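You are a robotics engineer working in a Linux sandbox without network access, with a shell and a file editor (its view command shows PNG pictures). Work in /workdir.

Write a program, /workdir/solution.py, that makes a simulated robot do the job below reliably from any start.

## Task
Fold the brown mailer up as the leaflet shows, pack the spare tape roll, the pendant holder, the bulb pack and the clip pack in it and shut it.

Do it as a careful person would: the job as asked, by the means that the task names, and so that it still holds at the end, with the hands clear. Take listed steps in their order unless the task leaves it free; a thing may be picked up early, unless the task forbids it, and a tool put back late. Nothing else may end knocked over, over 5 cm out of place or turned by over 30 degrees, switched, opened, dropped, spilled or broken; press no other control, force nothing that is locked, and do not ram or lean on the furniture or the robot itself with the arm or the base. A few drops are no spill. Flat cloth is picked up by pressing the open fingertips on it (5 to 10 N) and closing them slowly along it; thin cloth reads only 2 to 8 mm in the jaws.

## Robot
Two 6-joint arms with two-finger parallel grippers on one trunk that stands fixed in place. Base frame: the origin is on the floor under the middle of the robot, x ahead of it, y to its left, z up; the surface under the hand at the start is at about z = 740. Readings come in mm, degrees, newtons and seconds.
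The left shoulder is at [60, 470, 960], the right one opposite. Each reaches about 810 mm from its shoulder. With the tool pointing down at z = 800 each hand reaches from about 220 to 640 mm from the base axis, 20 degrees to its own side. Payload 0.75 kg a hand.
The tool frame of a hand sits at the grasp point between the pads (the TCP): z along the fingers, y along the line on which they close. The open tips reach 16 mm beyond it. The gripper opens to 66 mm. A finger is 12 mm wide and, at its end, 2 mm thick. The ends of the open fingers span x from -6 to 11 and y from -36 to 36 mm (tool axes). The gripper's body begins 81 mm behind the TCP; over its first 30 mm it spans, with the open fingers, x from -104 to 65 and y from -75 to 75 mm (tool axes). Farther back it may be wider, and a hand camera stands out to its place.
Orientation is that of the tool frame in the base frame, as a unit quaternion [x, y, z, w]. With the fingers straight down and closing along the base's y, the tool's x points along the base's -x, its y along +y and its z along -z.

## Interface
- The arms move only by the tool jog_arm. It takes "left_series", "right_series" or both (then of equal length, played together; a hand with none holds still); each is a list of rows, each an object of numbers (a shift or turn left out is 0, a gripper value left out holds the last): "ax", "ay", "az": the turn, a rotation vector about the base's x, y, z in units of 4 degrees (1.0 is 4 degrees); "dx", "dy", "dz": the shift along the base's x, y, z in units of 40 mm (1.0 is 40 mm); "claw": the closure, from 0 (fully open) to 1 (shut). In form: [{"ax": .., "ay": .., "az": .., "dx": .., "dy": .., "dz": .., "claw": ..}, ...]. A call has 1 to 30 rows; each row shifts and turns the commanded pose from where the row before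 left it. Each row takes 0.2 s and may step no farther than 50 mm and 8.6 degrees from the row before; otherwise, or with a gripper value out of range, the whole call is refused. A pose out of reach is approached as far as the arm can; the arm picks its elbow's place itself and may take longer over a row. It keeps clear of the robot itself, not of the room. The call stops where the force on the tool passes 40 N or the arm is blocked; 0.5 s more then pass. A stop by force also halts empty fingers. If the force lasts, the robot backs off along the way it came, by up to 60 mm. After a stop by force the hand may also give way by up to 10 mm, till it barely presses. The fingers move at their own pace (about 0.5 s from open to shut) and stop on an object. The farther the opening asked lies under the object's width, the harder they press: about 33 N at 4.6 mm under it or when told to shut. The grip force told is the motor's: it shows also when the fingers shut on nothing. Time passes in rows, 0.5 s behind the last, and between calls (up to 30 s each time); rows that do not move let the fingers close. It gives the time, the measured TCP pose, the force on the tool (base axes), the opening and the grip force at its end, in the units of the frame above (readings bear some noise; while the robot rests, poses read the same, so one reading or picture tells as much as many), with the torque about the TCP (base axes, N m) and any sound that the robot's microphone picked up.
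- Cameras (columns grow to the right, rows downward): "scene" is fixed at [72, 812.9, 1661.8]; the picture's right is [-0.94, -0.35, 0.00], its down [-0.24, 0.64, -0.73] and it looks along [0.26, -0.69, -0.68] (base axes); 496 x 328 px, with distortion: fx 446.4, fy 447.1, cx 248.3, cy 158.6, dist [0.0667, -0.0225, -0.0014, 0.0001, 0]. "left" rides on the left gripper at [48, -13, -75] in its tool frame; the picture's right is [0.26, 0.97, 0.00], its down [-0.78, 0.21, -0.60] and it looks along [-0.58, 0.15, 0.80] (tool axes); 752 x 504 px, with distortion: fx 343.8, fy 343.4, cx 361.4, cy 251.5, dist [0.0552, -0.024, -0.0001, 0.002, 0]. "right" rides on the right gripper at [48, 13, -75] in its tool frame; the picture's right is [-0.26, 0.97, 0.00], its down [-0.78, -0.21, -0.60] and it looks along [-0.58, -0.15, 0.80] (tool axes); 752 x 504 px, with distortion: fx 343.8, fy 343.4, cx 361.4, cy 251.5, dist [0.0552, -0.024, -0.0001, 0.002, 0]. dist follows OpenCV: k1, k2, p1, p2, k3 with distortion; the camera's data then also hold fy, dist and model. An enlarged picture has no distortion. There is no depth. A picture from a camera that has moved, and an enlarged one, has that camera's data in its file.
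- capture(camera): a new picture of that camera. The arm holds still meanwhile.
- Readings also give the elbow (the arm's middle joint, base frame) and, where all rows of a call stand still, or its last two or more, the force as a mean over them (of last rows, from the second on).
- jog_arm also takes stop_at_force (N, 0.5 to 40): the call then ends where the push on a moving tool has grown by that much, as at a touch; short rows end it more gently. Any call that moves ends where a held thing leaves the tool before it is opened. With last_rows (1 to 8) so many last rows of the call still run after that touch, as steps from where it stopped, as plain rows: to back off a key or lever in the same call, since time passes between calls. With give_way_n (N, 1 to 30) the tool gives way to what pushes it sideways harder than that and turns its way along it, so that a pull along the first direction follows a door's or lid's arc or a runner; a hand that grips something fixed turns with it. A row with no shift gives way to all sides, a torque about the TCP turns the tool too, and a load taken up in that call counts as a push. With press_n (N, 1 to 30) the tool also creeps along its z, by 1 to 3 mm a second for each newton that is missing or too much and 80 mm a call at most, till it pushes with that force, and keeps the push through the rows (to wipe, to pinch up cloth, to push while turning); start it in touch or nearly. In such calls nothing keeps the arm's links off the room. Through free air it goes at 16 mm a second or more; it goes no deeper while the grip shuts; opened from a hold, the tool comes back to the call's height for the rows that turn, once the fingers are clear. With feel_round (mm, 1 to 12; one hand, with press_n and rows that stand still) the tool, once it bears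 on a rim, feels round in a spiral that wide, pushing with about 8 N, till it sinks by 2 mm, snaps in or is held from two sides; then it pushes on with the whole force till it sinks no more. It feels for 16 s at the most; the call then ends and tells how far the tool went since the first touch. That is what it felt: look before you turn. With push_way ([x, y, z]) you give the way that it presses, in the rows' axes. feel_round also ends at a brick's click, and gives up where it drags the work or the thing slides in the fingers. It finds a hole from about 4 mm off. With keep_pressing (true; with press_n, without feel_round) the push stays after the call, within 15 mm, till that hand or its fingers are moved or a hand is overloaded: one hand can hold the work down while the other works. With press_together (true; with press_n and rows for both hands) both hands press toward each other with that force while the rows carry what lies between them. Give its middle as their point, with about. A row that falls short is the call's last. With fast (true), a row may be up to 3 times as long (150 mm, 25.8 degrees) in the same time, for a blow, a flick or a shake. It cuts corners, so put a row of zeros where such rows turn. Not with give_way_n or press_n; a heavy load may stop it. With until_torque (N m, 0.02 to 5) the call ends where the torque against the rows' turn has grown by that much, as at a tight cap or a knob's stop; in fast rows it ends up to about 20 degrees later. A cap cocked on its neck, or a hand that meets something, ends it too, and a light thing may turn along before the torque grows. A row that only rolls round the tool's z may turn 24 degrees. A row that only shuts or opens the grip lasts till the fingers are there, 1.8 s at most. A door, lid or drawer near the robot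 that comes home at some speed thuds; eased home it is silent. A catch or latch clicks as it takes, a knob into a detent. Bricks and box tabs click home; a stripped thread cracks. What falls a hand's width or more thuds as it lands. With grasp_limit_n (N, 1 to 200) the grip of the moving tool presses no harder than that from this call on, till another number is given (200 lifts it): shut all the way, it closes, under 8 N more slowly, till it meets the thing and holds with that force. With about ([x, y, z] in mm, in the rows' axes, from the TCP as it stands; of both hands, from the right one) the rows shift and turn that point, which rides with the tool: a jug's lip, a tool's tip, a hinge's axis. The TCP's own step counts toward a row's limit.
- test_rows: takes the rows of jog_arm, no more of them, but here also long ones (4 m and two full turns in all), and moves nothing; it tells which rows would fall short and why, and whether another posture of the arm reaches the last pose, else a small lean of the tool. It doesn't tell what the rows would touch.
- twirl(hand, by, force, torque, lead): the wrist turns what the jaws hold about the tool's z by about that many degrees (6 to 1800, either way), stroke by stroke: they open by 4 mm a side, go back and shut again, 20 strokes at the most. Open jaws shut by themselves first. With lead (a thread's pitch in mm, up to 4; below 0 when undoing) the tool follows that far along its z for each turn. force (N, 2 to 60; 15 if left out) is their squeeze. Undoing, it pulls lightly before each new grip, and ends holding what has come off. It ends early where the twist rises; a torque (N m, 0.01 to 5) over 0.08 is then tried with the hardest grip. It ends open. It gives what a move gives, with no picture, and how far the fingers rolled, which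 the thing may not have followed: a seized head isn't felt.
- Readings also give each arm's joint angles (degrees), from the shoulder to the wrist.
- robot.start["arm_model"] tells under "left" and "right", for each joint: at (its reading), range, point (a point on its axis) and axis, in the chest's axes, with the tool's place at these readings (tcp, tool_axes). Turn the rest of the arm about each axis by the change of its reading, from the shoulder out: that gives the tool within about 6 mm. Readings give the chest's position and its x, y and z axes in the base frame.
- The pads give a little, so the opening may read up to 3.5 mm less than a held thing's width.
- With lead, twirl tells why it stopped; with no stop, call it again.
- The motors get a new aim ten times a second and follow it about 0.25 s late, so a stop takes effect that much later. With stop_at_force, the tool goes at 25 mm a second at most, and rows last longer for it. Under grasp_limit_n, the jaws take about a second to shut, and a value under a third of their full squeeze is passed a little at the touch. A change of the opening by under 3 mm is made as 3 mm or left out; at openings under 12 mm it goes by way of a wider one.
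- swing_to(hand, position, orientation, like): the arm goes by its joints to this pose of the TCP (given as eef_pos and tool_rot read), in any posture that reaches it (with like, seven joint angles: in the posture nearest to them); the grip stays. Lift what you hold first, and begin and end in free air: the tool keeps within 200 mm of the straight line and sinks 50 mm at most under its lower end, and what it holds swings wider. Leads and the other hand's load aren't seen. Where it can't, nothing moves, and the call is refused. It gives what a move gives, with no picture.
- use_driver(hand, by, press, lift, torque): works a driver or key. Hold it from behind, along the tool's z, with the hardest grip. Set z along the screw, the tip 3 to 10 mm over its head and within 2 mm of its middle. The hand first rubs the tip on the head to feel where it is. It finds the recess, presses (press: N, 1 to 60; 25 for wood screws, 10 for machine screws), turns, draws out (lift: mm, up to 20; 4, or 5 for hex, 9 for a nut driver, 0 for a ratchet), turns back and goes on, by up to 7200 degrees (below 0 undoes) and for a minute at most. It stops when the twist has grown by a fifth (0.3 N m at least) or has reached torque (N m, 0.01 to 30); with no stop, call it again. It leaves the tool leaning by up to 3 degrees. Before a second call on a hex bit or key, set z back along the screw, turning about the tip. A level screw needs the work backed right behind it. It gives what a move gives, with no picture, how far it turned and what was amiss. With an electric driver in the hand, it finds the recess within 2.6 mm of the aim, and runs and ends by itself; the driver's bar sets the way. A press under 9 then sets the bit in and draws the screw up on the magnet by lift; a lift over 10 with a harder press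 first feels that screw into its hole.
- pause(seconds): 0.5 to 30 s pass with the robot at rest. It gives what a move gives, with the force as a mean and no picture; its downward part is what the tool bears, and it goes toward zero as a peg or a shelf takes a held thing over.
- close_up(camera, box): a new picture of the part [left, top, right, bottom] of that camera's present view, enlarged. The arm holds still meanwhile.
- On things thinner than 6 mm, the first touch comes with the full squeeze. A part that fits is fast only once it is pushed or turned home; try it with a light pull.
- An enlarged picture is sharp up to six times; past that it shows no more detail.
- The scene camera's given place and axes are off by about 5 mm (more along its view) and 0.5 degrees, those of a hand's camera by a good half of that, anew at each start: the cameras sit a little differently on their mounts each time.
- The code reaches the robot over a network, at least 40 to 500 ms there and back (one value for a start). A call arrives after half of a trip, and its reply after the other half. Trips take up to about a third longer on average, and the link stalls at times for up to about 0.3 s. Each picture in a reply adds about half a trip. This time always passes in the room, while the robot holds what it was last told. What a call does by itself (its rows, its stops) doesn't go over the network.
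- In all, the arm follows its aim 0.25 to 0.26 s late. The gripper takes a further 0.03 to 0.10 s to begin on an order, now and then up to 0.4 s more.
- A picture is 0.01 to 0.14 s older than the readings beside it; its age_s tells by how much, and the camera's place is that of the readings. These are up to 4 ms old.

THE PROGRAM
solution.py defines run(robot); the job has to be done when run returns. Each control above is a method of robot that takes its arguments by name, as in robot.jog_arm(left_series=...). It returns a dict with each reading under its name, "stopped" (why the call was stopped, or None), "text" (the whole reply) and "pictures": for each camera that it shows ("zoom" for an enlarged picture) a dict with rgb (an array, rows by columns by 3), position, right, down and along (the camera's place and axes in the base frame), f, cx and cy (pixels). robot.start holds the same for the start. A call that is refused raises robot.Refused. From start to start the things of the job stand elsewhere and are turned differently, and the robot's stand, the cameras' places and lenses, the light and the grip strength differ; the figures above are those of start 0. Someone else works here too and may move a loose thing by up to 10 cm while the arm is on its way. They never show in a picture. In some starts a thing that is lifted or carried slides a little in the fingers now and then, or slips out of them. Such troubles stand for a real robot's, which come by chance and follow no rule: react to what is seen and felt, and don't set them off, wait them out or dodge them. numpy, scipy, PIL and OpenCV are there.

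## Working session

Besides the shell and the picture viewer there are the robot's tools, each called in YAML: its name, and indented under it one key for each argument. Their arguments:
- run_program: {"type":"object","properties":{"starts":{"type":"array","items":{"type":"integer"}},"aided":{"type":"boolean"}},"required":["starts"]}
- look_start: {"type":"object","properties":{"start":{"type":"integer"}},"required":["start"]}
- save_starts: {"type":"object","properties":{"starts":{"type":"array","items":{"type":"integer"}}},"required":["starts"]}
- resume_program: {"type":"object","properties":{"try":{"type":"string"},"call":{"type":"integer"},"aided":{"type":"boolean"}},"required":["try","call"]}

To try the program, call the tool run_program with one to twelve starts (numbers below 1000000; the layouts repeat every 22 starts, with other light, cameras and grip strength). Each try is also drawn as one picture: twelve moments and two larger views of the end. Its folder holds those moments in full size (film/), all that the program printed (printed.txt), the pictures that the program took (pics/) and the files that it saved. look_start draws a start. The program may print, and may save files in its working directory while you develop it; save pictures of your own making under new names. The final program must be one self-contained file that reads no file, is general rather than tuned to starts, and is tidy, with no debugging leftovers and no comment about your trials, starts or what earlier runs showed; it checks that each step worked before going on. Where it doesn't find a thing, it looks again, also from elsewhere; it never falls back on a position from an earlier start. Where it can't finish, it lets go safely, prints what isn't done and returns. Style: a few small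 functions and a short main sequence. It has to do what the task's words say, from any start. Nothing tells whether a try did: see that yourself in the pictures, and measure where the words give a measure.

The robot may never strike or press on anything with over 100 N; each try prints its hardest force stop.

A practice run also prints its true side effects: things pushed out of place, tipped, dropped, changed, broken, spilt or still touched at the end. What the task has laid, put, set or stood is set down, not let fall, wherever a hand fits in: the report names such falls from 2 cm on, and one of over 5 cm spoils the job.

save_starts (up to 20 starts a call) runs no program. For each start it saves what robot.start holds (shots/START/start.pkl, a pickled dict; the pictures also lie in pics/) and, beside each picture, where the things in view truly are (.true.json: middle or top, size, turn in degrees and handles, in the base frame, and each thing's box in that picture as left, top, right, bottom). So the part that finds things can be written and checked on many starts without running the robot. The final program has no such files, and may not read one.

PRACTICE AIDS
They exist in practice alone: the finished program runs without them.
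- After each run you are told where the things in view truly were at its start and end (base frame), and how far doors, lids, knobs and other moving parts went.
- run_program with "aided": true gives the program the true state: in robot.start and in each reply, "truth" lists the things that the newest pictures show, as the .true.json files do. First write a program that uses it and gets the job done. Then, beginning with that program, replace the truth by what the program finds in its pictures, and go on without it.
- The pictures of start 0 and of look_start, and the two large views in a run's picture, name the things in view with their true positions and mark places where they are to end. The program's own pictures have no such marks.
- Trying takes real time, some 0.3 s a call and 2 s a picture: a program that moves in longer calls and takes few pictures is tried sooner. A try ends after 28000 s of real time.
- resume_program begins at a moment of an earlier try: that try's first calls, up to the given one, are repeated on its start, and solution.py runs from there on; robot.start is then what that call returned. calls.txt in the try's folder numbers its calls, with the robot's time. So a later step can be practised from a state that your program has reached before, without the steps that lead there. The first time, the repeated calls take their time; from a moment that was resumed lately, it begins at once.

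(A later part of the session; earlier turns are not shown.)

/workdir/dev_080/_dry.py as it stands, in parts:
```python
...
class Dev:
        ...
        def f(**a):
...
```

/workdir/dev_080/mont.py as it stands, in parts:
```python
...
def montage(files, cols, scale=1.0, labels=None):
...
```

run_program:
  starts: [300,301,302,303,304,305,306,307,308,309,310]
  aided: false

```text
start 300: the program ran to its end; ended at 1510 s after 901 calls; force stops 0; side effects: none; picture: runs/083_start300/film.png
truly, at the start (base frame, mm): brown mailer middle [333.0, 39.0, 741.0], turned -89.0 degrees; spare tape roll middle [296.0, 328.0, 748.0], turned 11.0 degrees; brown mailer inside top [337.0, 40.0, 743.0], turned -89.0 degrees; pendant holder middle [520.0, 266.0, 756.0], turned -108.0 degrees; bulb pack middle [322.0, -309.0, 755.0], turned -49.0 degrees; clip pack middle [491.0, -306.0, 751.0], turned -85.0 degrees; brown mailer right wall top middle [334.0, -115.0, 741.0], turned to 0.0 degrees (shut 90.0, open 0.0); brown mailer right outer wall middle [334.0, -83.0, 741.0], turned to -0.0 degrees (shut 90.0, open 0.0); brown mailer right inner wall middle [335.0, -147.0, 741.0], turned to 0.0 degrees (shut 90.0, open 0.0); brown mailer left outer wall middle [331.0, 162.0, 741.0], turned to -0.0 degrees (shut 90.0, open 0.0); brown mailer left wall top middle [331.0, 194.0, 741.0], turned to 0.0 degrees (shut 90.0, open 0.0); brown mailer right back ear middle [418.0, -74.0, 741.0], turned to 0.0 degrees (shut 90.0, open 0.0); brown mailer left back ear middle [416.0, 155.0, 741.0], turned to 0.0 degrees (shut 90.0, open 0.0); brown mailer right front ear middle [250.0, -76.0, 741.0], turned to -0.0 degrees (shut 90.0, open 0.0); brown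 mailer left front ear middle [247.0, 153.0, 741.0], turned to -0.0 degrees (shut 90.0, open 0.0); brown mailer left inner wall middle [331.0, 226.0, 741.0], turned to 0.0 degrees (shut 90.0, open 0.0)
truly, at the end (base frame, mm): brown mailer right wall top middle [390.0, -92.0, 799.0], turned to 92.3 degrees (shut 90.0, open 0.0); brown mailer left wall top middle [382.0, 88.0, 800.0], turned to 88.3 degrees (shut 90.0, open 0.0); brown mailer right outer wall middle [390.0, -95.0, 771.0], turned to 89.5 degrees (shut 90.0, open 0.0); brown mailer right inner wall middle [390.0, -88.0, 771.0], turned to 87.0 degrees (shut 90.0, open 0.0); brown mailer left outer wall middle [382.0, 92.0, 771.0], turned to 89.5 degrees (shut 90.0, open 0.0); brown mailer left lid wing middle [383.0, 78.0, 776.0], turned to 96.4 degrees (shut 90.0, open 0.0)
truly, parts that move: brown mailer right wall top turns from 90 (shut) to 0 (open) degrees: 0 at the start, -3.8 to 98.8 on the way, 92.3 at the end; brown mailer right outer wall turns from 90 (shut) to 0 (open) degrees: -0 at the start, -4 to 90.5 on the way, 89.5 at the end; brown mailer right inner wall turns from 90 (shut) to 0 (open) degrees: 0 at the start, 0 to 106.1 on the way, 87 at the end; brown mailer left outer wall turns from 90 (shut) to 0 (open) degrees: -0 at the start, -0.2 to 90.4 on the way, 89.5 at the end; brown mailer left wall top turns from 90 (shut) to 0 (open) degrees: 0 at the start, 0 to 98.1 on the way, 88.3 at the end; brown mailer right back ear turns from 90 (shut) to 0 (open) degrees: 0 at the start, -78.8 to 158.7 on the way, 89.5 at the end; brown mailer left back ear turns from 90 (shut) to 0 (open) degrees: 0 at the start, -78.8 to 157.4 on the way, 89.5 at the end; brown mailer right front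 ear turns from 90 (shut) to 0 (open) degrees: -0 at the start, -65.8 to 172 on the way, 89.5 at the end
The mailer is folded, packed and shut.

start 301: the program ran to its end; ended at 1628 s after 976 calls; force stops 0; side effects: none; picture: runs/083_start301/film.png
truly, at the start (base frame, mm): brown mailer middle [334.0, 21.0, 741.0], turned -119.0 degrees; spare tape roll middle [385.0, 315.0, 748.0], turned 34.0 degrees; brown mailer inside top [338.0, 19.0, 743.0], turned -119.0 degrees; pendant holder middle [506.0, 210.0, 756.0], turned -51.0 degrees; bulb pack middle [425.0, -323.0, 755.0], turned -89.0 degrees; clip pack middle [545.0, -309.0, 751.0], turned -58.0 degrees; brown mailer left wall top middle [408.0, 157.0, 741.0], turned to 0.0 degrees (shut 90.0, open 0.0); brown mailer left outer wall middle [393.0, 128.0, 741.0], turned to -0.0 degrees (shut 90.0, open 0.0); brown mailer left inner wall middle [424.0, 185.0, 741.0], turned to 0.0 degrees (shut 90.0, open 0.0); brown mailer left front ear middle [315.0, 162.0, 741.0], turned to -0.0 degrees (shut 90.0, open 0.0); brown mailer right lid wing middle [434.0, -151.0, 741.0], turned to 0.0 degrees (shut 90.0, open 0.0); brown mailer right back ear middle [353.0, -120.0, 741.0], turned to 0.0 degrees (shut 90.0, open 0.0); brown mailer left back ear middle [463.0, 81.0, 741.0], turned to 0.0 degrees (shut 90.0, open 0.0); brown mailer right inner wall middle [245.0, -143.0, 741.0], turned to 0.0 degrees (shut 90.0, open 0.0); brown mailer right wall top middle [260.0, -115.0, 741.0], turned to 0.0 degrees (shut 90.0, open 0.0); brown mailer right outer wall middle [275.0, -87.0, 741.0], turned to -0.0 degrees (shut 90.0, open 0.0)
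truly, at the end (base frame, mm): brown mailer right wall top middle [394.0, -93.0, 799.0], turned to 92.6 degrees (shut 90.0, open 0.0); brown mailer left wall top middle [386.0, 88.0, 800.0], turned to 88.1 degrees (shut 90.0, open 0.0); brown mailer right outer wall middle [394.0, -96.0, 771.0], turned to 89.5 degrees (shut 90.0, open 0.0); brown mailer left outer wall middle [386.0, 91.0, 771.0], turned to 89.5 degrees (shut 90.0, open 0.0); brown mailer right inner wall middle [393.0, -89.0, 771.0], turned to 86.7 degrees (shut 90.0, open 0.0); brown mailer left lid wing middle [387.0, 77.0, 776.0], turned to 96.4 degrees (shut 90.0, open 0.0)
truly, parts that move: brown mailer left wall top turns from 90 (shut) to 0 (open) degrees: 0 at the start, 0 to 95.3 on the way, 88.1 at the end; brown mailer left outer wall turns from 90 (shut) to 0 (open) degrees: -0 at the start, -0.2 to 90.4 on the way, 89.5 at the end; brown mailer left inner wall turns from 90 (shut) to 0 (open) degrees: 0 at the start, 0 to 107.2 on the way, 91.1 at the end; brown mailer left front ear turns from 90 (shut) to 0 (open) degrees: -0 at the start, -76.9 to 167.5 on the way, 89.5 at the end; brown mailer right lid wing turns from 90 (shut) to 0 (open) degrees: 0 at the start, 0 to 172 on the way, 96.3 at the end; brown mailer right back ear turns from 90 (shut) to 0 (open) degrees: 0 at the start, -56.1 to 157.2 on the way, 89.5 at the end; brown mailer left back ear turns from 90 (shut) to 0 (open) degrees: 0 at the start, -78.8 to 154.1 on the way, 89.5 at the end; brown mailer right inner wall turns from 90 (shut) to 0 (open) degrees: 0 at the start, 0 to 107.5 on the way, 86.7 at the end
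The mailer is folded, packed and shut.

start 302: the program ran to its end; ended at 1727 s after 957 calls; force stops 0; side effects: none; picture: runs/083_start302/film.png
truly, at the start (base frame, mm): brown mailer middle [319.0, -15.0, 741.0], turned -98.0 degrees; spare tape roll middle [346.0, 342.0, 748.0], turned 30.0 degrees; brown mailer inside top [323.0, -15.0, 743.0], turned -98.0 degrees; pendant holder middle [573.0, 224.0, 756.0], turned -89.0 degrees; bulb pack middle [390.0, -317.0, 755.0], turned -78.0 degrees; clip pack middle [510.0, -336.0, 751.0], turned -76.0 degrees; brown mailer left wall top middle [341.0, 139.0, 741.0], turned to 0.0 degrees (shut 90.0, open 0.0); brown mailer left outer wall middle [337.0, 107.0, 741.0], turned to -0.0 degrees (shut 90.0, open 0.0); brown mailer left inner wall middle [346.0, 170.0, 741.0], turned to 0.0 degrees (shut 90.0, open 0.0); brown mailer right inner wall middle [293.0, -200.0, 741.0], turned to 0.0 degrees (shut 90.0, open 0.0); brown mailer right wall top middle [297.0, -168.0, 741.0], turned to 0.0 degrees (shut 90.0, open 0.0); brown mailer right back ear middle [386.0, -140.0, 741.0], turned to 0.0 degrees (shut 90.0, open 0.0); brown mailer left front ear middle [252.0, 111.0, 741.0], turned to -0.0 degrees (shut 90.0, open 0.0); brown mailer right outer wall middle [302.0, -136.0, 741.0], turned to -0.0 degrees (shut 90.0, open 0.0); brown mailer left back ear middle [419.0, 87.0, 741.0], turned to 0.0 degrees (shut 90.0, open 0.0); brown mailer right lid wing middle [473.0, -141.0, 741.0], turned to 0.0 degrees (shut 90.0, open 0.0)
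truly, at the end (base frame, mm): brown mailer right wall top middle [389.0, -90.0, 799.0], turned to 92.0 degrees (shut 90.0, open 0.0); brown mailer left wall top middle [379.0, 90.0, 800.0], turned to 88.3 degrees (shut 90.0, open 0.0); brown mailer right outer wall middle [389.0, -93.0, 771.0], turned to 89.5 degrees (shut 90.0, open 0.0); brown mailer left outer wall middle [379.0, 93.0, 771.0], turned to 89.5 degrees (shut 90.0, open 0.0); brown mailer right inner wall middle [389.0, -86.0, 771.0], turned to 87.3 degrees (shut 90.0, open 0.0); brown mailer left lid wing middle [380.0, 79.0, 776.0], turned to 97.0 degrees (shut 90.0, open 0.0)
truly, parts that move: brown mailer left wall top turns from 90 (shut) to 0 (open) degrees: 0 at the start, 0 to 98.2 on the way, 88.3 at the end; brown mailer left outer wall turns from 90 (shut) to 0 (open) degrees: -0 at the start, -0.1 to 90.4 on the way, 89.5 at the end; brown mailer left inner wall turns from 90 (shut) to 0 (open) degrees: 0 at the start, 0 to 109.8 on the way, 91 at the end; brown mailer right inner wall turns from 90 (shut) to 0 (open) degrees: 0 at the start, 0 to 102.9 on the way, 87.3 at the end; brown mailer right wall top turns from 90 (shut) to 0 (open) degrees: 0 at the start, -4 to 98.2 on the way, 92 at the end; brown mailer right back ear turns from 90 (shut) to 0 (open) degrees: 0 at the start, -78.8 to 156.9 on the way, 89.5 at the end; brown mailer left front ear turns from 90 (shut) to 0 (open) degrees: -0 at the start, -76.1 to 170.1 on the way, 89.5 at the end; brown mailer right outer wall turns from 90 (shut) to 0 (open) degrees: -0 at the start, -4.7 to 90.5 on the way, 89.5 at the end
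The mailer is folded, packed and shut.

start 303: the program ran to its end; ended at 1721 s after 1129 calls; force stops 0; side effects: none; picture: runs/083_start303/film.png
truly, at the start (base frame, mm): brown mailer middle [361.0, -25.0, 741.0], turned -112.0 degrees; spare tape roll middle [409.0, 278.0, 748.0], turned 56.0 degrees; brown mailer inside top [365.0, -26.0, 743.0], turned -112.0 degrees; pendant holder middle [330.0, 219.0, 756.0], turned -53.0 degrees; bulb pack middle [260.0, -316.0, 755.0], turned -103.0 degrees; clip pack middle [400.0, -300.0, 751.0], turned -119.0 degrees; brown mailer left front ear middle [327.0, 113.0, 741.0], turned to -0.0 degrees (shut 90.0, open 0.0); brown mailer right outer wall middle [315.0, -138.0, 741.0], turned to -0.0 degrees (shut 90.0, open 0.0); brown mailer right wall top middle [302.0, -168.0, 741.0], turned to 0.0 degrees (shut 90.0, open 0.0); brown mailer right inner wall middle [290.0, -197.0, 741.0], turned to 0.0 degrees (shut 90.0, open 0.0); brown mailer right back ear middle [395.0, -163.0, 741.0], turned to 0.0 degrees (shut 90.0, open 0.0); brown mailer right front ear middle [240.0, -99.0, 741.0], turned to -0.0 degrees (shut 90.0, open 0.0); brown mailer left wall top middle [420.0, 118.0, 741.0], turned to 0.0 degrees (shut 90.0, open 0.0); brown mailer left outer wall middle [408.0, 88.0, 741.0], turned to -0.0 degrees (shut 90.0, open 0.0); brown mailer left inner wall middle [432.0, 148.0, 741.0], turned to 0.0 degrees (shut 90.0, open 0.0); brown mailer front wall middle [282.0, 8.0, 741.0], turned to 0.0 degrees (shut 90.0, open 0.0)
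truly, at the end (base frame, mm): brown mailer right wall top middle [375.0, -115.0, 799.0], turned to 92.3 degrees (shut 90.0, open 0.0); brown mailer left wall top middle [380.0, 65.0, 800.0], turned to 88.1 degrees (shut 90.0, open 0.0); brown mailer right outer wall middle [375.0, -119.0, 771.0], turned to 89.5 degrees (shut 90.0, open 0.0); brown mailer right inner wall middle [375.0, -112.0, 771.0], turned to 87.0 degrees (shut 90.0, open 0.0); brown mailer left outer wall middle [380.0, 68.0, 771.0], turned to 89.5 degrees (shut 90.0, open 0.0); brown mailer left inner wall middle [380.0, 61.0, 771.0], turned to 91.2 degrees (shut 90.0, open 0.0); brown mailer left lid wing middle [380.0, 55.0, 776.0], turned to 95.8 degrees (shut 90.0, open 0.0)
truly, parts that move: brown mailer left front ear turns from 90 (shut) to 0 (open) degrees: -0 at the start, -76.2 to 170.3 on the way, 89.5 at the end; brown mailer right outer wall turns from 90 (shut) to 0 (open) degrees: -0 at the start, -4 to 90.5 on the way, 89.5 at the end; brown mailer right wall top turns from 90 (shut) to 0 (open) degrees: 0 at the start, -4.3 to 98.3 on the way, 92.3 at the end; brown mailer right inner wall turns from 90 (shut) to 0 (open) degrees: 0 at the start, 0 to 109.5 on the way, 87 at the end; brown mailer right back ear turns from 90 (shut) to 0 (open) degrees: 0 at the start, -78.8 to 160.1 on the way, 89.5 at the end; brown mailer right front ear turns from 90 (shut) to 0 (open) degrees: -0 at the start, -68.6 to 172 on the way, 89.5 at the end; brown mailer left wall top turns from 90 (shut) to 0 (open) degrees: 0 at the start, 0 to 98.8 on the way, 88.1 at the end; brown mailer left outer wall turns from 90 (shut) to 0 (open) degrees: -0 at the start, -1.1 to 90.5 on the way,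 89.5 at the end
lifting a flap: the left hand cannot reach [427. 131. 756.]
lifting a flap: the left hand cannot reach [430. 131. 756.]
lifting a flap: the left hand cannot reach [428. 135. 756.]
lifting a flap: the left hand cannot reach [426. 132. 756.]
folding the back wall: lifting a flap
lifting a flap: the left hand cannot reach [426. 132. 756.]
lifting a flap: the left hand cannot reach [426. 133. 756.]
The mailer is folded, packed and shut.

start 304: the program ran to its end; ended at 1468 s after 922 calls; force stops 0; side effects: none; picture: runs/083_start304/film.png
truly, at the start (base frame, mm): brown mailer middle [337.0, 35.0, 741.0], turned -96.0 degrees; spare tape roll middle [367.0, 341.0, 748.0], turned 29.0 degrees; brown mailer inside top [341.0, 34.0, 743.0], turned -96.0 degrees; pendant holder middle [451.0, 358.0, 756.0], turned -108.0 degrees; bulb pack middle [269.0, -301.0, 755.0], turned -60.0 degrees; clip pack middle [449.0, -279.0, 751.0], turned -89.0 degrees; brown mailer right wall top middle [320.0, -119.0, 741.0], turned to 0.0 degrees (shut 90.0, open 0.0); brown mailer right inner wall middle [317.0, -151.0, 741.0], turned to 0.0 degrees (shut 90.0, open 0.0); brown mailer right outer wall middle [324.0, -87.0, 741.0], turned to -0.0 degrees (shut 90.0, open 0.0); brown mailer left outer wall middle [350.0, 157.0, 741.0], turned to -0.0 degrees (shut 90.0, open 0.0); brown mailer right back ear middle [408.0, -88.0, 741.0], turned to 0.0 degrees (shut 90.0, open 0.0); brown mailer left wall top middle [353.0, 189.0, 741.0], turned to 0.0 degrees (shut 90.0, open 0.0); brown mailer left front ear middle [265.0, 158.0, 741.0], turned to -0.0 degrees (shut 90.0, open 0.0); brown mailer right front ear middle [241.0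, -70.0, 741.0], turned to -0.0 degrees (shut 90.0, open 0.0); brown mailer left inner wall middle [357.0, 220.0, 741.0], turned to 0.0 degrees (shut 90.0, open 0.0); brown mailer left back ear middle [433.0, 140.0, 741.0], turned to 0.0 degrees (shut 90.0, open 0.0)
truly, at the end (base frame, mm): brown mailer right wall top middle [384.0, -94.0, 799.0], turned to 92.0 degrees (shut 90.0, open 0.0); brown mailer left wall top middle [376.0, 86.0, 800.0], turned to 88.7 degrees (shut 90.0, open 0.0); brown mailer right outer wall middle [384.0, -97.0, 771.0], turned to 89.5 degrees (shut 90.0, open 0.0); brown mailer right inner wall middle [384.0, -90.0, 771.0], turned to 87.3 degrees (shut 90.0, open 0.0); brown mailer left outer wall middle [376.0, 90.0, 771.0], turned to 89.5 degrees (shut 90.0, open 0.0); brown mailer left inner wall middle [376.0, 83.0, 771.0], turned to 90.6 degrees (shut 90.0, open 0.0); brown mailer left lid wing middle [377.0, 76.0, 776.0], turned to 96.1 degrees (shut 90.0, open 0.0)
truly, parts that move: brown mailer right wall top turns from 90 (shut) to 0 (open) degrees: 0 at the start, -4.2 to 98.6 on the way, 92 at the end; brown mailer right inner wall turns from 90 (shut) to 0 (open) degrees: 0 at the start, 0 to 107.7 on the way, 87.3 at the end; brown mailer right outer wall turns from 90 (shut) to 0 (open) degrees: -0 at the start, -3.9 to 90.5 on the way, 89.5 at the end; brown mailer left outer wall turns from 90 (shut) to 0 (open) degrees: -0 at the start, -1.5 to 90.4 on the way, 89.5 at the end; brown mailer right back ear turns from 90 (shut) to 0 (open) degrees: 0 at the start, -63.2 to 155.2 on the way, 89.5 at the end; brown mailer left wall top turns from 90 (shut) to 0 (open) degrees: 0 at the start, 0 to 98.9 on the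 way, 88.7 at the end; brown mailer left front ear turns from 90 (shut) to 0 (open) degrees: -0 at the start, -77.4 to 169.8 on the way, 89.5 at the end; brown mailer right front ear turns from 90 (shut) to 0 (open) degrees: -0 at the start, -65.7 to 172 on the way, 89.5 at the end
The mailer is folded, packed and shut.

start 305: the program ran to its end; ended at 1415 s after 909 calls; force stops 0; side effects: none; picture: runs/083_start305/film.png
truly, at the start (base frame, mm): brown mailer middle [333.0, 6.0, 741.0], turned -78.0 degrees; spare tape roll middle [432.0, 309.0, 748.0], turned 24.0 degrees; brown mailer inside top [337.0, 7.0, 743.0], turned -78.0 degrees; pendant holder middle [518.0, 300.0, 756.0], turned -75.0 degrees; bulb pack middle [303.0, -324.0, 755.0], turned -99.0 degrees; clip pack middle [563.0, -303.0, 751.0], turned -97.0 degrees; brown mailer left outer wall middle [307.0, 126.0, 741.0], turned to -0.0 degrees (shut 90.0, open 0.0); brown mailer left wall top middle [300.0, 158.0, 741.0], turned to 0.0 degrees (shut 90.0, open 0.0); brown mailer left back ear middle [391.0, 136.0, 741.0], turned to 0.0 degrees (shut 90.0, open 0.0); brown mailer left inner wall middle [293.0, 189.0, 741.0], turned to 0.0 degrees (shut 90.0, open 0.0); brown mailer left front ear middle [226.0, 101.0, 741.0], turned to -0.0 degrees (shut 90.0, open 0.0); brown mailer back wall middle [417.0, 25.0, 741.0], turned to -0.0 degrees (shut 90.0, open 0.0); brown mailer left lid wing middle [477.0, 143.0, 741.0], turned to 0.0 degrees (shut 90.0, open 0.0); brown mailer front wall middle [250.0, -12.0, 741.0], turned to 0.0 degrees (shut 90.0, open 0.0); brown mailer lid middle [498.0, 42.0, 741.0], turned to -0.0 degrees (shut 90.0, open 0.0);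 brown mailer right front ear middle [275.0, -124.0, 741.0], turned to -0.0 degrees (shut 90.0, open 0.0)
truly, at the end (base frame, mm): brown mailer right wall top middle [381.0, -98.0, 799.0], turned to 92.3 degrees (shut 90.0, open 0.0); brown mailer left wall top middle [378.0, 82.0, 800.0], turned to 90.0 degrees (shut 90.0, open 0.0); brown mailer right outer wall middle [381.0, -102.0, 771.0], turned to 89.5 degrees (shut 90.0, open 0.0); brown mailer right inner wall middle [381.0, -94.0, 771.0], turned to 87.0 degrees (shut 90.0, open 0.0); brown mailer left outer wall middle [378.0, 85.0, 771.0], turned to 89.5 degrees (shut 90.0, open 0.0); brown mailer left lid wing middle [378.0, 72.0, 776.0], turned to 95.6 degrees (shut 90.0, open 0.0)
truly, parts that move: brown mailer left outer wall turns from 90 (shut) to 0 (open) degrees: -0 at the start, -1.7 to 90.4 on the way, 89.5 at the end; brown mailer left wall top turns from 90 (shut) to 0 (open) degrees: 0 at the start, 0 to 99.2 on the way, 90 at the end; brown mailer left back ear turns from 90 (shut) to 0 (open) degrees: 0 at the start, -78.8 to 166.7 on the way, 89.5 at the end; brown mailer left inner wall turns from 90 (shut) to 0 (open) degrees: 0 at the start, 0 to 101.9 on the way, 89.3 at the end; brown mailer left front ear turns from 90 (shut) to 0 (open) degrees: -0 at the start, -76.6 to 170.2 on the way, 89.5 at the end; brown mailer back wall turns from 90 (shut) to 0 (open) degrees: -0 at the start, -0 to 162.8 on the way, 91.2 at the end; brown mailer left lid wing turns from 90 (shut) to 0 (open) degrees: 0 at the start, 0 to 172 on the way, 95.6 at the end; brown mailer front wall turns from 90 (shut) to 0 (open) degrees: 0 at the start, 0 to 162.1 on the way, 89.2 at the end
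The mailer is folded, packed and shut.

start 306: the program ran to its end; ended at 1502 s after 949 calls; force stops 0; side effects: none; picture: runs/083_start306/film.png
truly, at the start (base frame, mm): brown mailer middle [371.0, -36.0, 741.0], turned -119.0 degrees; spare tape roll middle [277.0, 285.0, 748.0], turned 49.0 degrees; brown mailer inside top [375.0, -38.0, 743.0], turned -119.0 degrees; pendant holder middle [448.0, 248.0, 756.0], turned -121.0 degrees; bulb pack middle [397.0, -319.0, 755.0], turned -50.0 degrees; clip pack middle [539.0, -288.0, 751.0], turned -47.0 degrees; brown mailer left front ear middle [354.0, 106.0, 741.0], turned to -0.0 degrees (shut 90.0, open 0.0); brown mailer left outer wall middle [431.0, 71.0, 741.0], turned to -0.0 degrees (shut 90.0, open 0.0); brown mailer left wall top middle [447.0, 100.0, 741.0], turned to 0.0 degrees (shut 90.0, open 0.0); brown mailer front wall middle [297.0, 6.0, 741.0], turned to 0.0 degrees (shut 90.0, open 0.0); brown mailer left inner wall middle [462.0, 127.0, 741.0], turned to 0.0 degrees (shut 90.0, open 0.0); brown mailer right front ear middle [242.0, -95.0, 741.0], turned to -0.0 degrees (shut 90.0, open 0.0); brown mailer right outer wall middle [312.0, -143.0, 741.0], turned to -0.0 degrees (shut 90.0, open 0.0); brown mailer right wall top middle [296.0, -171.0, 741.0], turned to 0.0 degrees (shut 90.0, open 0.0); brown mailer right inner wall middle [281.0, -199.0, 741.0], turned to 0.0 degrees (shut 90.0, open 0.0); brown mailer right back ear middle [389.0, -177.0, 741.0], turned to 0.0 degrees (shut 90.0, open 0.0)
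truly, at the end (base frame, mm): brown mailer right wall top middle [380.0, -89.0, 799.0], turned to 91.8 degrees (shut 90.0, open 0.0); brown mailer left wall top middle [375.0, 91.0, 800.0], turned to 87.9 degrees (shut 90.0, open 0.0); brown mailer right outer wall middle [380.0, -93.0, 771.0], turned to 89.5 degrees (shut 90.0, open 0.0); brown mailer left outer wall middle [375.0, 94.0, 771.0], turned to 89.5 degrees (shut 90.0, open 0.0); brown mailer right inner wall middle [380.0, -86.0, 771.0], turned to 87.5 degrees (shut 90.0, open 0.0); brown mailer left lid wing middle [376.0, 81.0, 776.0], turned to 94.8 degrees (shut 90.0, open 0.0)
truly, parts that move: brown mailer left front ear turns from 90 (shut) to 0 (open) degrees: -0 at the start, -76.6 to 171.7 on the way, 89.5 at the end; brown mailer left outer wall turns from 90 (shut) to 0 (open) degrees: -0 at the start, -0.1 to 90.5 on the way, 89.5 at the end; brown mailer left wall top turns from 90 (shut) to 0 (open) degrees: 0 at the start, 0 to 94.6 on the way, 87.9 at the end; brown mailer front wall turns from 90 (shut) to 0 (open) degrees: 0 at the start, 0 to 162.1 on the way, 89.1 at the end; brown mailer left inner wall turns from 90 (shut) to 0 (open) degrees: 0 at the start, 0 to 109.4 on the way, 91.3 at the end; brown mailer right front ear turns from 90 (shut) to 0 (open) degrees: -0 at the start, -43.6 to 172 on the way, 89.5 at the end; brown mailer right outer wall turns from 90 (shut) to 0 (open) degrees: -0 at the start, -3.4 to 90.4 on the way, 89.5 at the end; brown mailer right wall top turns from 90 (shut) to 0 (open) degrees: 0 at the start, -4.3 to 98 on the way, 91.8 at the end
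The mailer is folded, packed and shut.

start 307: the program ran to its end; ended at 1611 s after 885 calls; force stops 0; side effects: none; picture: runs/083_start307/film.png
truly, at the start (base frame, mm): brown mailer middle [332.0, 23.0, 741.0], turned -88.0 degrees; spare tape roll middle [372.0, 321.0, 748.0], turned 73.0 degrees; brown mailer inside top [336.0, 23.0, 743.0], turned -88.0 degrees; pendant holder middle [460.0, 289.0, 756.0], turned -75.0 degrees; bulb pack middle [328.0, -321.0, 755.0], turned -71.0 degrees; clip pack middle [422.0, -297.0, 751.0], turned -90.0 degrees; brown mailer left outer wall middle [328.0, 145.0, 741.0], turned to -0.0 degrees (shut 90.0, open 0.0); brown mailer left wall top middle [327.0, 178.0, 741.0], turned to 0.0 degrees (shut 90.0, open 0.0); brown mailer left inner wall middle [326.0, 209.0, 741.0], turned to 0.0 degrees (shut 90.0, open 0.0); brown mailer left front ear middle [244.0, 135.0, 741.0], turned to -0.0 degrees (shut 90.0, open 0.0); brown mailer left back ear middle [413.0, 140.0, 741.0], turned to 0.0 degrees (shut 90.0, open 0.0); brown mailer right wall top middle [337.0, -132.0, 741.0], turned to 0.0 degrees (shut 90.0, open 0.0); brown mailer right inner wall middle [338.0, -164.0, 741.0], turned to 0.0 degrees (shut 90.0, open 0.0); brown mailer right outer wall middle [336.0, -100.0, 741.0], turned to -0.0 degrees (shut 90.0, open 0.0); brown mailer right front ear middle [252.0, -95.0, 741.0], turned to -0.0 degrees (shut 90.0, open 0.0); brown mailer front wall middle [247.0, 20.0, 741.0], turned to 0.0 degrees (shut 90.0, open 0.0)
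truly, at the end (base frame, mm): brown mailer right wall top middle [387.0, -100.0, 799.0], turned to 92.5 degrees (shut 90.0, open 0.0); brown mailer left wall top middle [383.0, 80.0, 800.0], turned to 88.9 degrees (shut 90.0, open 0.0); brown mailer right outer wall middle [387.0, -104.0, 771.0], turned to 89.5 degrees (shut 90.0, open 0.0); brown mailer right inner wall middle [387.0, -97.0, 771.0], turned to 86.7 degrees (shut 90.0, open 0.0); brown mailer left outer wall middle [383.0, 83.0, 771.0], turned to 89.5 degrees (shut 90.0, open 0.0); brown mailer left lid wing middle [383.0, 69.0, 776.0], turned to 96.9 degrees (shut 90.0, open 0.0)
truly, parts that move: brown mailer left outer wall turns from 90 (shut) to 0 (open) degrees: -0 at the start, -1.7 to 90.4 on the way, 89.5 at the end; brown mailer left wall top turns from 90 (shut) to 0 (open) degrees: 0 at the start, -0.1 to 98.2 on the way, 88.9 at the end; brown mailer left inner wall turns from 90 (shut) to 0 (open) degrees: 0 at the start, 0 to 102.3 on the way, 90.4 at the end; brown mailer left front ear turns from 90 (shut) to 0 (open) degrees: -0 at the start, -76.9 to 168 on the way, 89.5 at the end; brown mailer left back ear turns from 90 (shut) to 0 (open) degrees: 0 at the start, -78.8 to 162.4 on the way, 89.5 at the end; brown mailer right wall top turns from 90 (shut) to 0 (open) degrees: 0 at the start, -4.1 to 98.8 on the way, 92.5 at the end; brown mailer right inner wall turns from 90 (shut) to 0 (open) degrees: 0 at the start, 0 to 105.7 on the way, 86.7 at the end; brown mailer right outer wall turns from 90 (shut) to 0 (open) degrees: -0 at the start, -5.2 to 90.4 on the way, 89.5 at the end
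The mailer is folded, packed and shut.

start 308: the program ran to its end; ended at 1597 s after 922 calls; force stops 0; side effects: none; picture: runs/083_start308/film.png
truly, at the start (base frame, mm): brown mailer middle [358.0, -53.0, 741.0], turned -112.0 degrees; spare tape roll middle [296.0, 263.0, 748.0], turned 49.0 degrees; brown mailer inside top [362.0, -55.0, 743.0], turned -112.0 degrees; pendant holder middle [480.0, 215.0, 756.0], turned -91.0 degrees; bulb pack middle [312.0, -340.0, 755.0], turned -80.0 degrees; clip pack middle [409.0, -285.0, 751.0], turned -117.0 degrees; brown mailer right back ear middle [394.0, -191.0, 741.0], turned to 0.0 degrees (shut 90.0, open 0.0); brown mailer right inner wall middle [289.0, -227.0, 741.0], turned to 0.0 degrees (shut 90.0, open 0.0); brown mailer right wall top middle [301.0, -197.0, 741.0], turned to 0.0 degrees (shut 90.0, open 0.0); brown mailer right lid wing middle [478.0, -212.0, 741.0], turned to 0.0 degrees (shut 90.0, open 0.0); brown mailer right outer wall middle [313.0, -167.0, 741.0], turned to -0.0 degrees (shut 90.0, open 0.0); brown mailer left front ear middle [323.0, 85.0, 741.0], turned to -0.0 degrees (shut 90.0, open 0.0); brown mailer left outer wall middle [404.0, 61.0, 741.0], turned to -0.0 degrees (shut 90.0, open 0.0); brown mailer left wall top middle [416.0, 91.0, 741.0], turned to 0.0 degrees (shut 90.0, open 0.0); brown mailer left inner wall middle [428.0, 120.0, 741.0], turned to 0.0 degrees (shut 90.0, open 0.0); brown mailer front wall middle [279.0, -22.0, 741.0], turned to 0.0 degrees (shut 90.0, open 0.0)
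truly, at the end (base frame, mm): brown mailer right wall top middle [389.0, -93.0, 799.0], turned to 92.6 degrees (shut 90.0, open 0.0); brown mailer left wall top middle [384.0, 87.0, 800.0], turned to 89.5 degrees (shut 90.0, open 0.0); brown mailer right outer wall middle [390.0, -97.0, 771.0], turned to 89.5 degrees (shut 90.0, open 0.0); brown mailer right inner wall middle [389.0, -89.0, 771.0], turned to 86.7 degrees (shut 90.0, open 0.0); brown mailer left outer wall middle [384.0, 90.0, 771.0], turned to 89.5 degrees (shut 90.0, open 0.0); brown mailer left inner wall middle [384.0, 83.0, 771.0], turned to 89.8 degrees (shut 90.0, open 0.0); brown mailer left lid wing middle [384.0, 77.0, 776.0], turned to 96.6 degrees (shut 90.0, open 0.0)
truly, parts that move: brown mailer right back ear turns from 90 (shut) to 0 (open) degrees: 0 at the start, -63.8 to 161.5 on the way, 89.5 at the end; brown mailer right inner wall turns from 90 (shut) to 0 (open) degrees: 0 at the start, -0.2 to 105.6 on the way, 86.7 at the end; brown mailer right wall top turns from 90 (shut) to 0 (open) degrees: 0 at the start, -3.6 to 99.2 on the way, 92.6 at the end; brown mailer right lid wing turns from 90 (shut) to 0 (open) degrees: 0 at the start, 0 to 172 on the way, 96.5 at the end; brown mailer right outer wall turns from 90 (shut) to 0 (open) degrees: -0 at the start, -3.1 to 90.5 on the way, 89.5 at the end; brown mailer left front ear turns from 90 (shut) to 0 (open) degrees: -0 at the start, -76.8 to 168.9 on the way, 89.5 at the end; brown mailer left outer wall turns from 90 (shut) to 0 (open) degrees: -0 at the start, -1.7 to 90.4 on the way, 89.5 at the end; brown mailer left wall top turns from 90 (shut) to 0 (open) degrees: 0 at the start, 0 to 99 on the way, 89.5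 at the end
The mailer is folded, packed and shut.

start 309: the program ran to its end; ended at 90 s after 69 calls; force stops 0; side effects: none; picture: runs/083_start309/film.png
truly, at the start (base frame, mm): brown mailer middle [351.0, 22.0, 741.0], turned -91.0 degrees; spare tape roll middle [274.0, 319.0, 748.0], turned 29.0 degrees; brown mailer inside top [355.0, 22.0, 743.0], turned -91.0 degrees; pendant holder middle [469.0, 210.0, 756.0], turned -87.0 degrees; bulb pack middle [334.0, -284.0, 755.0], turned -98.0 degrees; clip pack middle [497.0, -294.0, 751.0], turned -97.0 degrees; brown mailer left outer wall middle [354.0, 145.0, 741.0], turned to -0.0 degrees (shut 90.0, open 0.0); brown mailer left wall top middle [354.0, 177.0, 741.0], turned to 0.0 degrees (shut 90.0, open 0.0); brown mailer left front ear middle [269.0, 139.0, 741.0], turned to -0.0 degrees (shut 90.0, open 0.0); brown mailer left inner wall middle [355.0, 209.0, 741.0], turned to 0.0 degrees (shut 90.0, open 0.0); brown mailer left back ear middle [438.0, 135.0, 741.0], turned to 0.0 degrees (shut 90.0, open 0.0); brown mailer front wall middle [266.0, 24.0, 741.0], turned to 0.0 degrees (shut 90.0, open 0.0); brown mailer back wall middle [437.0, 20.0, 741.0], turned to -0.0 degrees (shut 90.0, open 0.0); brown mailer right inner wall middle [347.0, -164.0, 741.0], turned to 0.0 degrees (shut 90.0, open 0.0); brown mailer right wall top middle [347.0, -133.0, 741.0], turned to 0.0 degrees (shut 90.0, open 0.0); brown mailer right outer wall middle [348.0, -100.0, 741.0], turned to -0.0 degrees (shut 90.0, open 0.0)
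truly, at the end (base frame, mm): brown mailer middle [351.0, 22.0, 741.0], turned -91.0 degrees; spare tape roll middle [274.0, 319.0, 748.0], turned 29.0 degrees; brown mailer inside top [355.0, 22.0, 743.0], turned -91.0 degrees; pendant holder middle [469.0, 210.0, 756.0], turned -87.0 degrees; bulb pack middle [334.0, -284.0, 755.0], turned -98.0 degrees; clip pack middle [497.0, -294.0, 751.0], turned -97.0 degrees; brown mailer left inner wall middle [355.0, 209.0, 741.0], turned to 0.0 degrees (shut 90.0, open 0.0); brown mailer left wall top middle [354.0, 177.0, 741.0], turned to 0.0 degrees (shut 90.0, open 0.0); brown mailer right inner wall middle [347.0, -164.0, 741.0], turned to 0.0 degrees (shut 90.0, open 0.0); brown mailer left outer wall middle [354.0, 145.0, 741.0], turned to -0.0 degrees (shut 90.0, open 0.0); brown mailer right wall top middle [347.0, -133.0, 741.0], turned to 0.0 degrees (shut 90.0, open 0.0); brown mailer left front ear middle [269.0, 139.0, 741.0], turned to -0.0 degrees (shut 90.0, open 0.0); brown mailer left back ear middle [438.0, 135.0, 741.0], turned to 0.0 degrees (shut 90.0, open 0.0); brown mailer right outer wall middle [348.0, -100.0, 741.0], turned to -0.0 degrees (shut 90.0, open 0.0); brown mailer right back ear middle [433.0, -95.0, 741.0], turned to 0.0 degrees (shut 90.0, open 0.0); brown mailer right front ear middle [264.0, -91.0, 741.0], turned to -0.0 degrees (shut 90.0, open 0.0)
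truly, parts that move: brown mailer left outer wall turns from 90 (shut) to 0 (open) degrees: -0 at the start, -0 to -0 on the way, -0 at the end; brown mailer left wall top turns from 90 (shut) to 0 (open) degrees: 0 at the start, 0 to 0 on the way, 0 at the end; brown mailer left front ear turns from 90 (shut) to 0 (open) degrees: -0 at the start, -0 to -0 on the way, -0 at the end; brown mailer left inner wall turns from 90 (shut) to 0 (open) degrees: 0 at the start, 0 to 0 on the way, 0 at the end; brown mailer left back ear turns from 90 (shut) to 0 (open) degrees: 0 at the start, 0 to 0 on the way, 0 at the end; brown mailer front wall turns from 90 (shut) to 0 (open) degrees: 0 at the start, 0 to 0 on the way, 0 at the end; brown mailer back wall turns from 90 (shut) to 0 (open) degrees: -0 at the start, -0 to -0 on the way, -0 at the end; brown mailer right inner wall turns from 90 (shut) to 0 (open) degrees: 0 at the start, 0 to 0 on the way, 0 at the end
Gave up (the mailer cannot be made out). Not done: folding the mailer, packing the tape roll, packing the pendant holder, packing the bulb pack, packing the clip pack, shutting the lid.

start 310: the program ran to its end; ended at 1466 s after 924 calls; force stops 0; side effects: none; picture: runs/083_start310/film.png
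truly, at the start (base frame, mm): brown mailer middle [385.0, -14.0, 741.0], turned -120.0 degrees; spare tape roll middle [342.0, 218.0, 748.0], turned 58.0 degrees; brown mailer inside top [389.0, -16.0, 743.0], turned -120.0 degrees; pendant holder middle [467.0, 252.0, 756.0], turned -96.0 degrees; bulb pack middle [346.0, -307.0, 755.0], turned -50.0 degrees; clip pack middle [467.0, -321.0, 751.0], turned -92.0 degrees; brown mailer left front ear middle [370.0, 128.0, 741.0], turned to -0.0 degrees (shut 90.0, open 0.0); brown mailer front wall middle [312.0, 29.0, 741.0], turned to 0.0 degrees (shut 90.0, open 0.0); brown mailer left outer wall middle [447.0, 92.0, 741.0], turned to -0.0 degrees (shut 90.0, open 0.0); brown mailer left wall top middle [463.0, 120.0, 741.0], turned to 0.0 degrees (shut 90.0, open 0.0); brown mailer right wall top middle [308.0, -148.0, 741.0], turned to 0.0 degrees (shut 90.0, open 0.0); brown mailer right outer wall middle [324.0, -120.0, 741.0], turned to -0.0 degrees (shut 90.0, open 0.0); brown mailer right inner wall middle [292.0, -175.0, 741.0], turned to 0.0 degrees (shut 90.0, open 0.0); brown mailer right back ear middle [400.0, -155.0, 741.0], turned to 0.0 degrees (shut 90.0, open 0.0); brown mailer left inner wall middle [479.0, 148.0, 741.0], turned to 0.0 degrees (shut 90.0, open 0.0); brown mailer right front ear middle [255.0, -71.0, 741.0], turned to -0.0 degrees (shut 90.0, open 0.0)
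truly, at the end (base frame, mm): brown mailer right wall top middle [389.0, -106.0, 799.0], turned to 92.3 degrees (shut 90.0, open 0.0); brown mailer left wall top middle [381.0, 74.0, 800.0], turned to 88.7 degrees (shut 90.0, open 0.0); brown mailer right outer wall middle [389.0, -110.0, 771.0], turned to 89.5 degrees (shut 90.0, open 0.0); brown mailer right inner wall middle [389.0, -103.0, 771.0], turned to 87.0 degrees (shut 90.0, open 0.0); brown mailer left outer wall middle [381.0, 77.0, 771.0], turned to 89.5 degrees (shut 90.0, open 0.0); brown mailer left lid wing middle [383.0, 63.0, 776.0], turned to 95.9 degrees (shut 90.0, open 0.0)
truly, parts that move: brown mailer left front ear turns from 90 (shut) to 0 (open) degrees: -0 at the start, -76.1 to 170.1 on the way, 89.5 at the end; brown mailer front wall turns from 90 (shut) to 0 (open) degrees: 0 at the start, 0 to 161.9 on the way, 89.3 at the end; brown mailer left outer wall turns from 90 (shut) to 0 (open) degrees: -0 at the start, -1.9 to 90.4 on the way, 89.5 at the end; brown mailer left wall top turns from 90 (shut) to 0 (open) degrees: 0 at the start, 0 to 98.9 on the way, 88.7 at the end; brown mailer right wall top turns from 90 (shut) to 0 (open) degrees: 0 at the start, -4 to 98.3 on the way, 92.3 at the end; brown mailer right outer wall turns from 90 (shut) to 0 (open) degrees: -0 at the start, -3.1 to 90.5 on the way, 89.5 at the end; brown mailer right inner wall turns from 90 (shut) to 0 (open) degrees: 0 at the start, 0 to 107.7 on the way, 87 at the end; brown mailer right back ear turns from 90 (shut) to 0 (open) degrees: 0 at the start, -45 to 156.9 on the way, 89.5 at the end
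The mailer is folded, packed and shut.
```

```bash
cd /workdir; ls runs/083_start309/pics | grep png; cat runs/083_start309/calls.txt | cut -c1-100 | tail -32; cat dev/mont.py; cat dev/proof.py
```

```text
000_left.png
000_right.png
000_scene.png
003_scene.png
005_left.png
008_left.png
010_left.png
013_left.png
015_left.png
018_left.png
020_left.png
023_left.png
026_right.png
029_right.png
031_right.png
034_right.png
036_right.png
039_right.png
041_right.png
044_right.png
048_left.png
052_right.png
056_scene.png
059_left.png
063_right.png
066_scene.png
069_left.png
073_right.png
38 58.9 s jog_arm
39 60.5 s swing_to
40 60.7 s capture
41 61.7 s jog_arm
42 63.3 s swing_to
43 63.5 s capture
44 65.2 s swing_to
45 66.8 s swing_to
46 67.1 s capture
47 68.2 s jog_arm
48 69.7 s swing_to
49 69.9 s capture
50 70.9 s jog_arm
51 72.5 s swing_to
52 72.7 s capture
53 74.4 s swing_to
54 75.9 s swing_to
55 76.2 s capture
56 77.2 s jog_arm
57 78.7 s swing_to
58 78.9 s capture
59 79.9 s jog_arm
60 81.4 s swing_to
61 81.6 s capture
62 83.2 s swing_to
63 84.6 s swing_to
64 85.7 s swing_to
65 86.6 s jog_arm
66 87.5 s swing_to
67 88.4 s swing_to
68 89.3 s jog_arm
69 90.2 s swing_to
import sys, cv2, numpy as np
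def montage(files, cols, scale=1.0, labels=None):
    ims=[cv2.imread(f) if isinstance(f,str) else f for f in files]
    h=max(i.shape[0] for i in ims); w=max(i.shape[1] for i in ims)
    rows=(len(ims)+cols-1)//cols
    out=np.zeros((rows*h,cols*w,3),np.uint8)
    for k,i in enumerate(ims):
        i=i.copy()
        if labels: cv2.putText(i,str(labels[k]),(5,25),0,0.8,(0,255,255),2)
        out[k//cols*h:k//cols*h+i.shape[0],k%cols*w:k%cols*w+i.shape[1]]=i
    if scale!=1: out=cv2.resize(out,None,fx=scale,fy=scale,interpolation=cv2.INTER_AREA if scale<1 else cv2.INTER_CUBIC)
    return out
"""last look into the open tray and last look at the shut mailer, for each start of a run"""
import sys,glob,json,numpy as np,cv2
from PIL import Image
tiles=[]
for d in sorted(glob.glob(f'/workdir/runs/{sys.argv[1]}_start*')):
    fs=sorted(glob.glob(d+'/pics/*_left.png'),key=lambda f:int(f.split('/')[-1].split('_')[0]))
    fr=sorted(glob.glob(d+'/pics/*_right.png'),key=lambda f:int(f.split('/')[-1].split('_')[0]))
    row=[]
    for f in (fs[-2],fr[-2],fs[-1]):
        j=json.load(open(f[:-3]+'json')); c=(np.array([383,-3,785])-j['position'])@np.column_stack([j['right'],j['down'],j['along']])
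        x,y=int(j['f']*c[0]/c[2]+j['cx']),int(j['f']*c[1]/c[2]+j['cy'])
        row.append(np.array(Image.open(f).convert('RGB').crop((x-115,y-115,x+115,y+115)).resize((200,200))))
    t=np.hstack(row).copy(); t=np.clip(t*1.35,0,255).astype(np.uint8); cv2.putText(t,d[-3:],(4,16),0,.6,(255,255,0),2); tiles.append(t)
if len(tiles)%2: tiles.append(tiles[0]*0)
Image.fromarray(np.vstack([np.hstack(tiles[i:i+2]) for i in range(0,len(tiles),2)])).save(f'/workdir/v/proof_{sys.argv[1]}.png')
```

View /workdir/runs/083_start309/film.png

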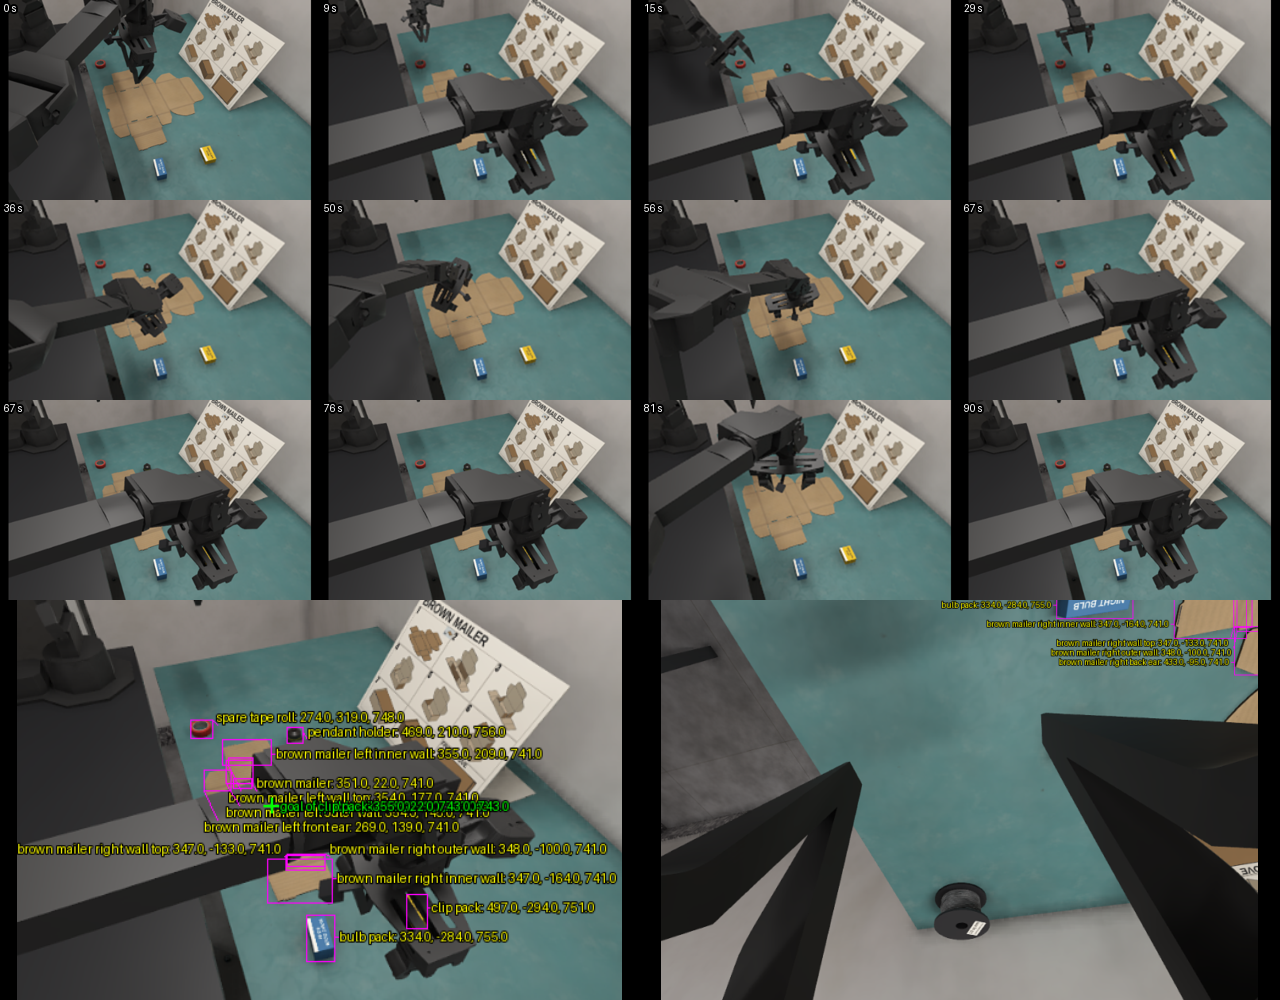

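```bash
cd /workdir && python3 -c "
import sys; sys.path.insert(0,'dev')
from mont import *; import glob
fs=sorted(glob.glob('runs/083_start309/pics/*.png'))[3:]
cv2.imwrite('v/m309.png',montage(fs,5,0.4,[f.split('/')[-1][:-4] for f in fs]))
"; cat dev/vt.py | head -60; cat dev/tb.py; cat runs/083_start309/pics/048_left.json
```

```text
"""vision test helpers"""
import sys,glob,pickle,time,numpy as np,cv2
G={'__name__':'sol'}
for f in 'base arm model mailer cal track items steps lid carry main'.split():
    exec(compile(open(f'/workdir/dev/{f}.py').read(),f+'.py','exec'),G)
globals().update({k:v for k,v in G.items() if not k.startswith('__')})
def syncs(pat='*'):
    return sorted(glob.glob(f'/workdir/runs/{pat}/sync_*.pkl'),key=lambda f:(f.split('/')[-2],int(f.split('_')[-1][:-4])))
def overlay(pic,box,col=(0,255,255),im=None,sc=1):
    im=cv2.resize(pic['rgb'][...,::-1],None,fx=sc,fy=sc) if im is None else im; F=box.frames()
    for n,p in PANELS.items():
        P=np.c_[np.array(p[3]),np.zeros(len(p[3]))]@F[n][0].T+F[n][1]
        cv2.polylines(im,[np.int32(((project(pic,P)+.5)*sc-.5)*16)],True,col,1,cv2.LINE_AA,4)
    return im
def mk(d):
    b=Mailer(d['pose']); b.angles.update(d['angles']); return b
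"""tracker and shows_inside on logged pictures, raw against balanced"""
import sys; sys.path.insert(0,'/workdir/dev')
from vt import *
import re
np.set_printoptions(precision=1,suppress=True)
rows={}
for d in sorted(glob.glob('/workdir/runs/07[23]_start*')):
    ns=[int(l.split()[0]) for l in open(d+'/dev.txt') if re.match(r'\d+ pack 2',l)]
    pre=[int(l.split()[0]) for l in open(d+'/dev.txt') if re.match(r'\d+ fold_side 2',l)][-1:]
    if len(ns)!=4: continue
    for k,n in enumerate(pre+ns):
        s=pickle.load(open(f'{d}/sync_{n}.pkl','rb')); box=Mailer(*s['est'])
        for j,name in enumerate(SLOTS):
            rows.setdefault((name,j<k),[]).append(sum(shows_inside(dict(p,rgb=balanced(p['rgb'])),box,name) for p in s['pics']))
for k,v in rows.items(): print(k,np.bincount(v,minlength=3))
E1=[];N=[]
fs=syncs('07[123]_*'); 
for f in fs[::int(sys.argv[1])]:
    d=pickle.load(open(f,'rb')); b=Mailer(*d['before']); n=track(b,[prepare(dict(p,rgb=balanced(p['rgb']))) for p in d['pics']],**d['ranges'])
    old=Mailer(*d['est']); ks=[k for k in d['ranges'] if k in d['seen']]; N.append(n/len(d['pics']))
    e0=[abs(old.angles[k]-d['seen'][k]) for k in ks]; e1=[abs(b.angles[k]-d['seen'][k]) for k in ks]; E1+=list(zip(e0,e1))
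    if np.abs(b.pose-old.pose).max()>1.5 or any(y>x+3 for x,y in zip(e0,e1)): print(f[14:],b.pose-old.pose,[(k,round(d['seen'][k]),round(old.angles[k]),round(b.angles[k])) for k,x,y in zip(ks,e0,e1) if abs(y-x)>3])
print(len(N),'inliers',np.percentile(N,[0,5,50]),'angle err raw/balanced',np.percentile(E1,[50,90,99,100],axis=0).T)
{"position": [284.9, 230.0, 1063.3], "right": [0.8229, 0.5655, -0.0557], "down": [0.3662, -0.4527, 0.813], "along": [0.4345, -0.6894, -0.5796], "f": 343.8, "cx": 361.4, "cy": 251.5, "fy": 343.4, "dist": [0.0552, -0.024, -0.0001, 0.002, 0], "model": "radial", "age_s": 0.122}
```

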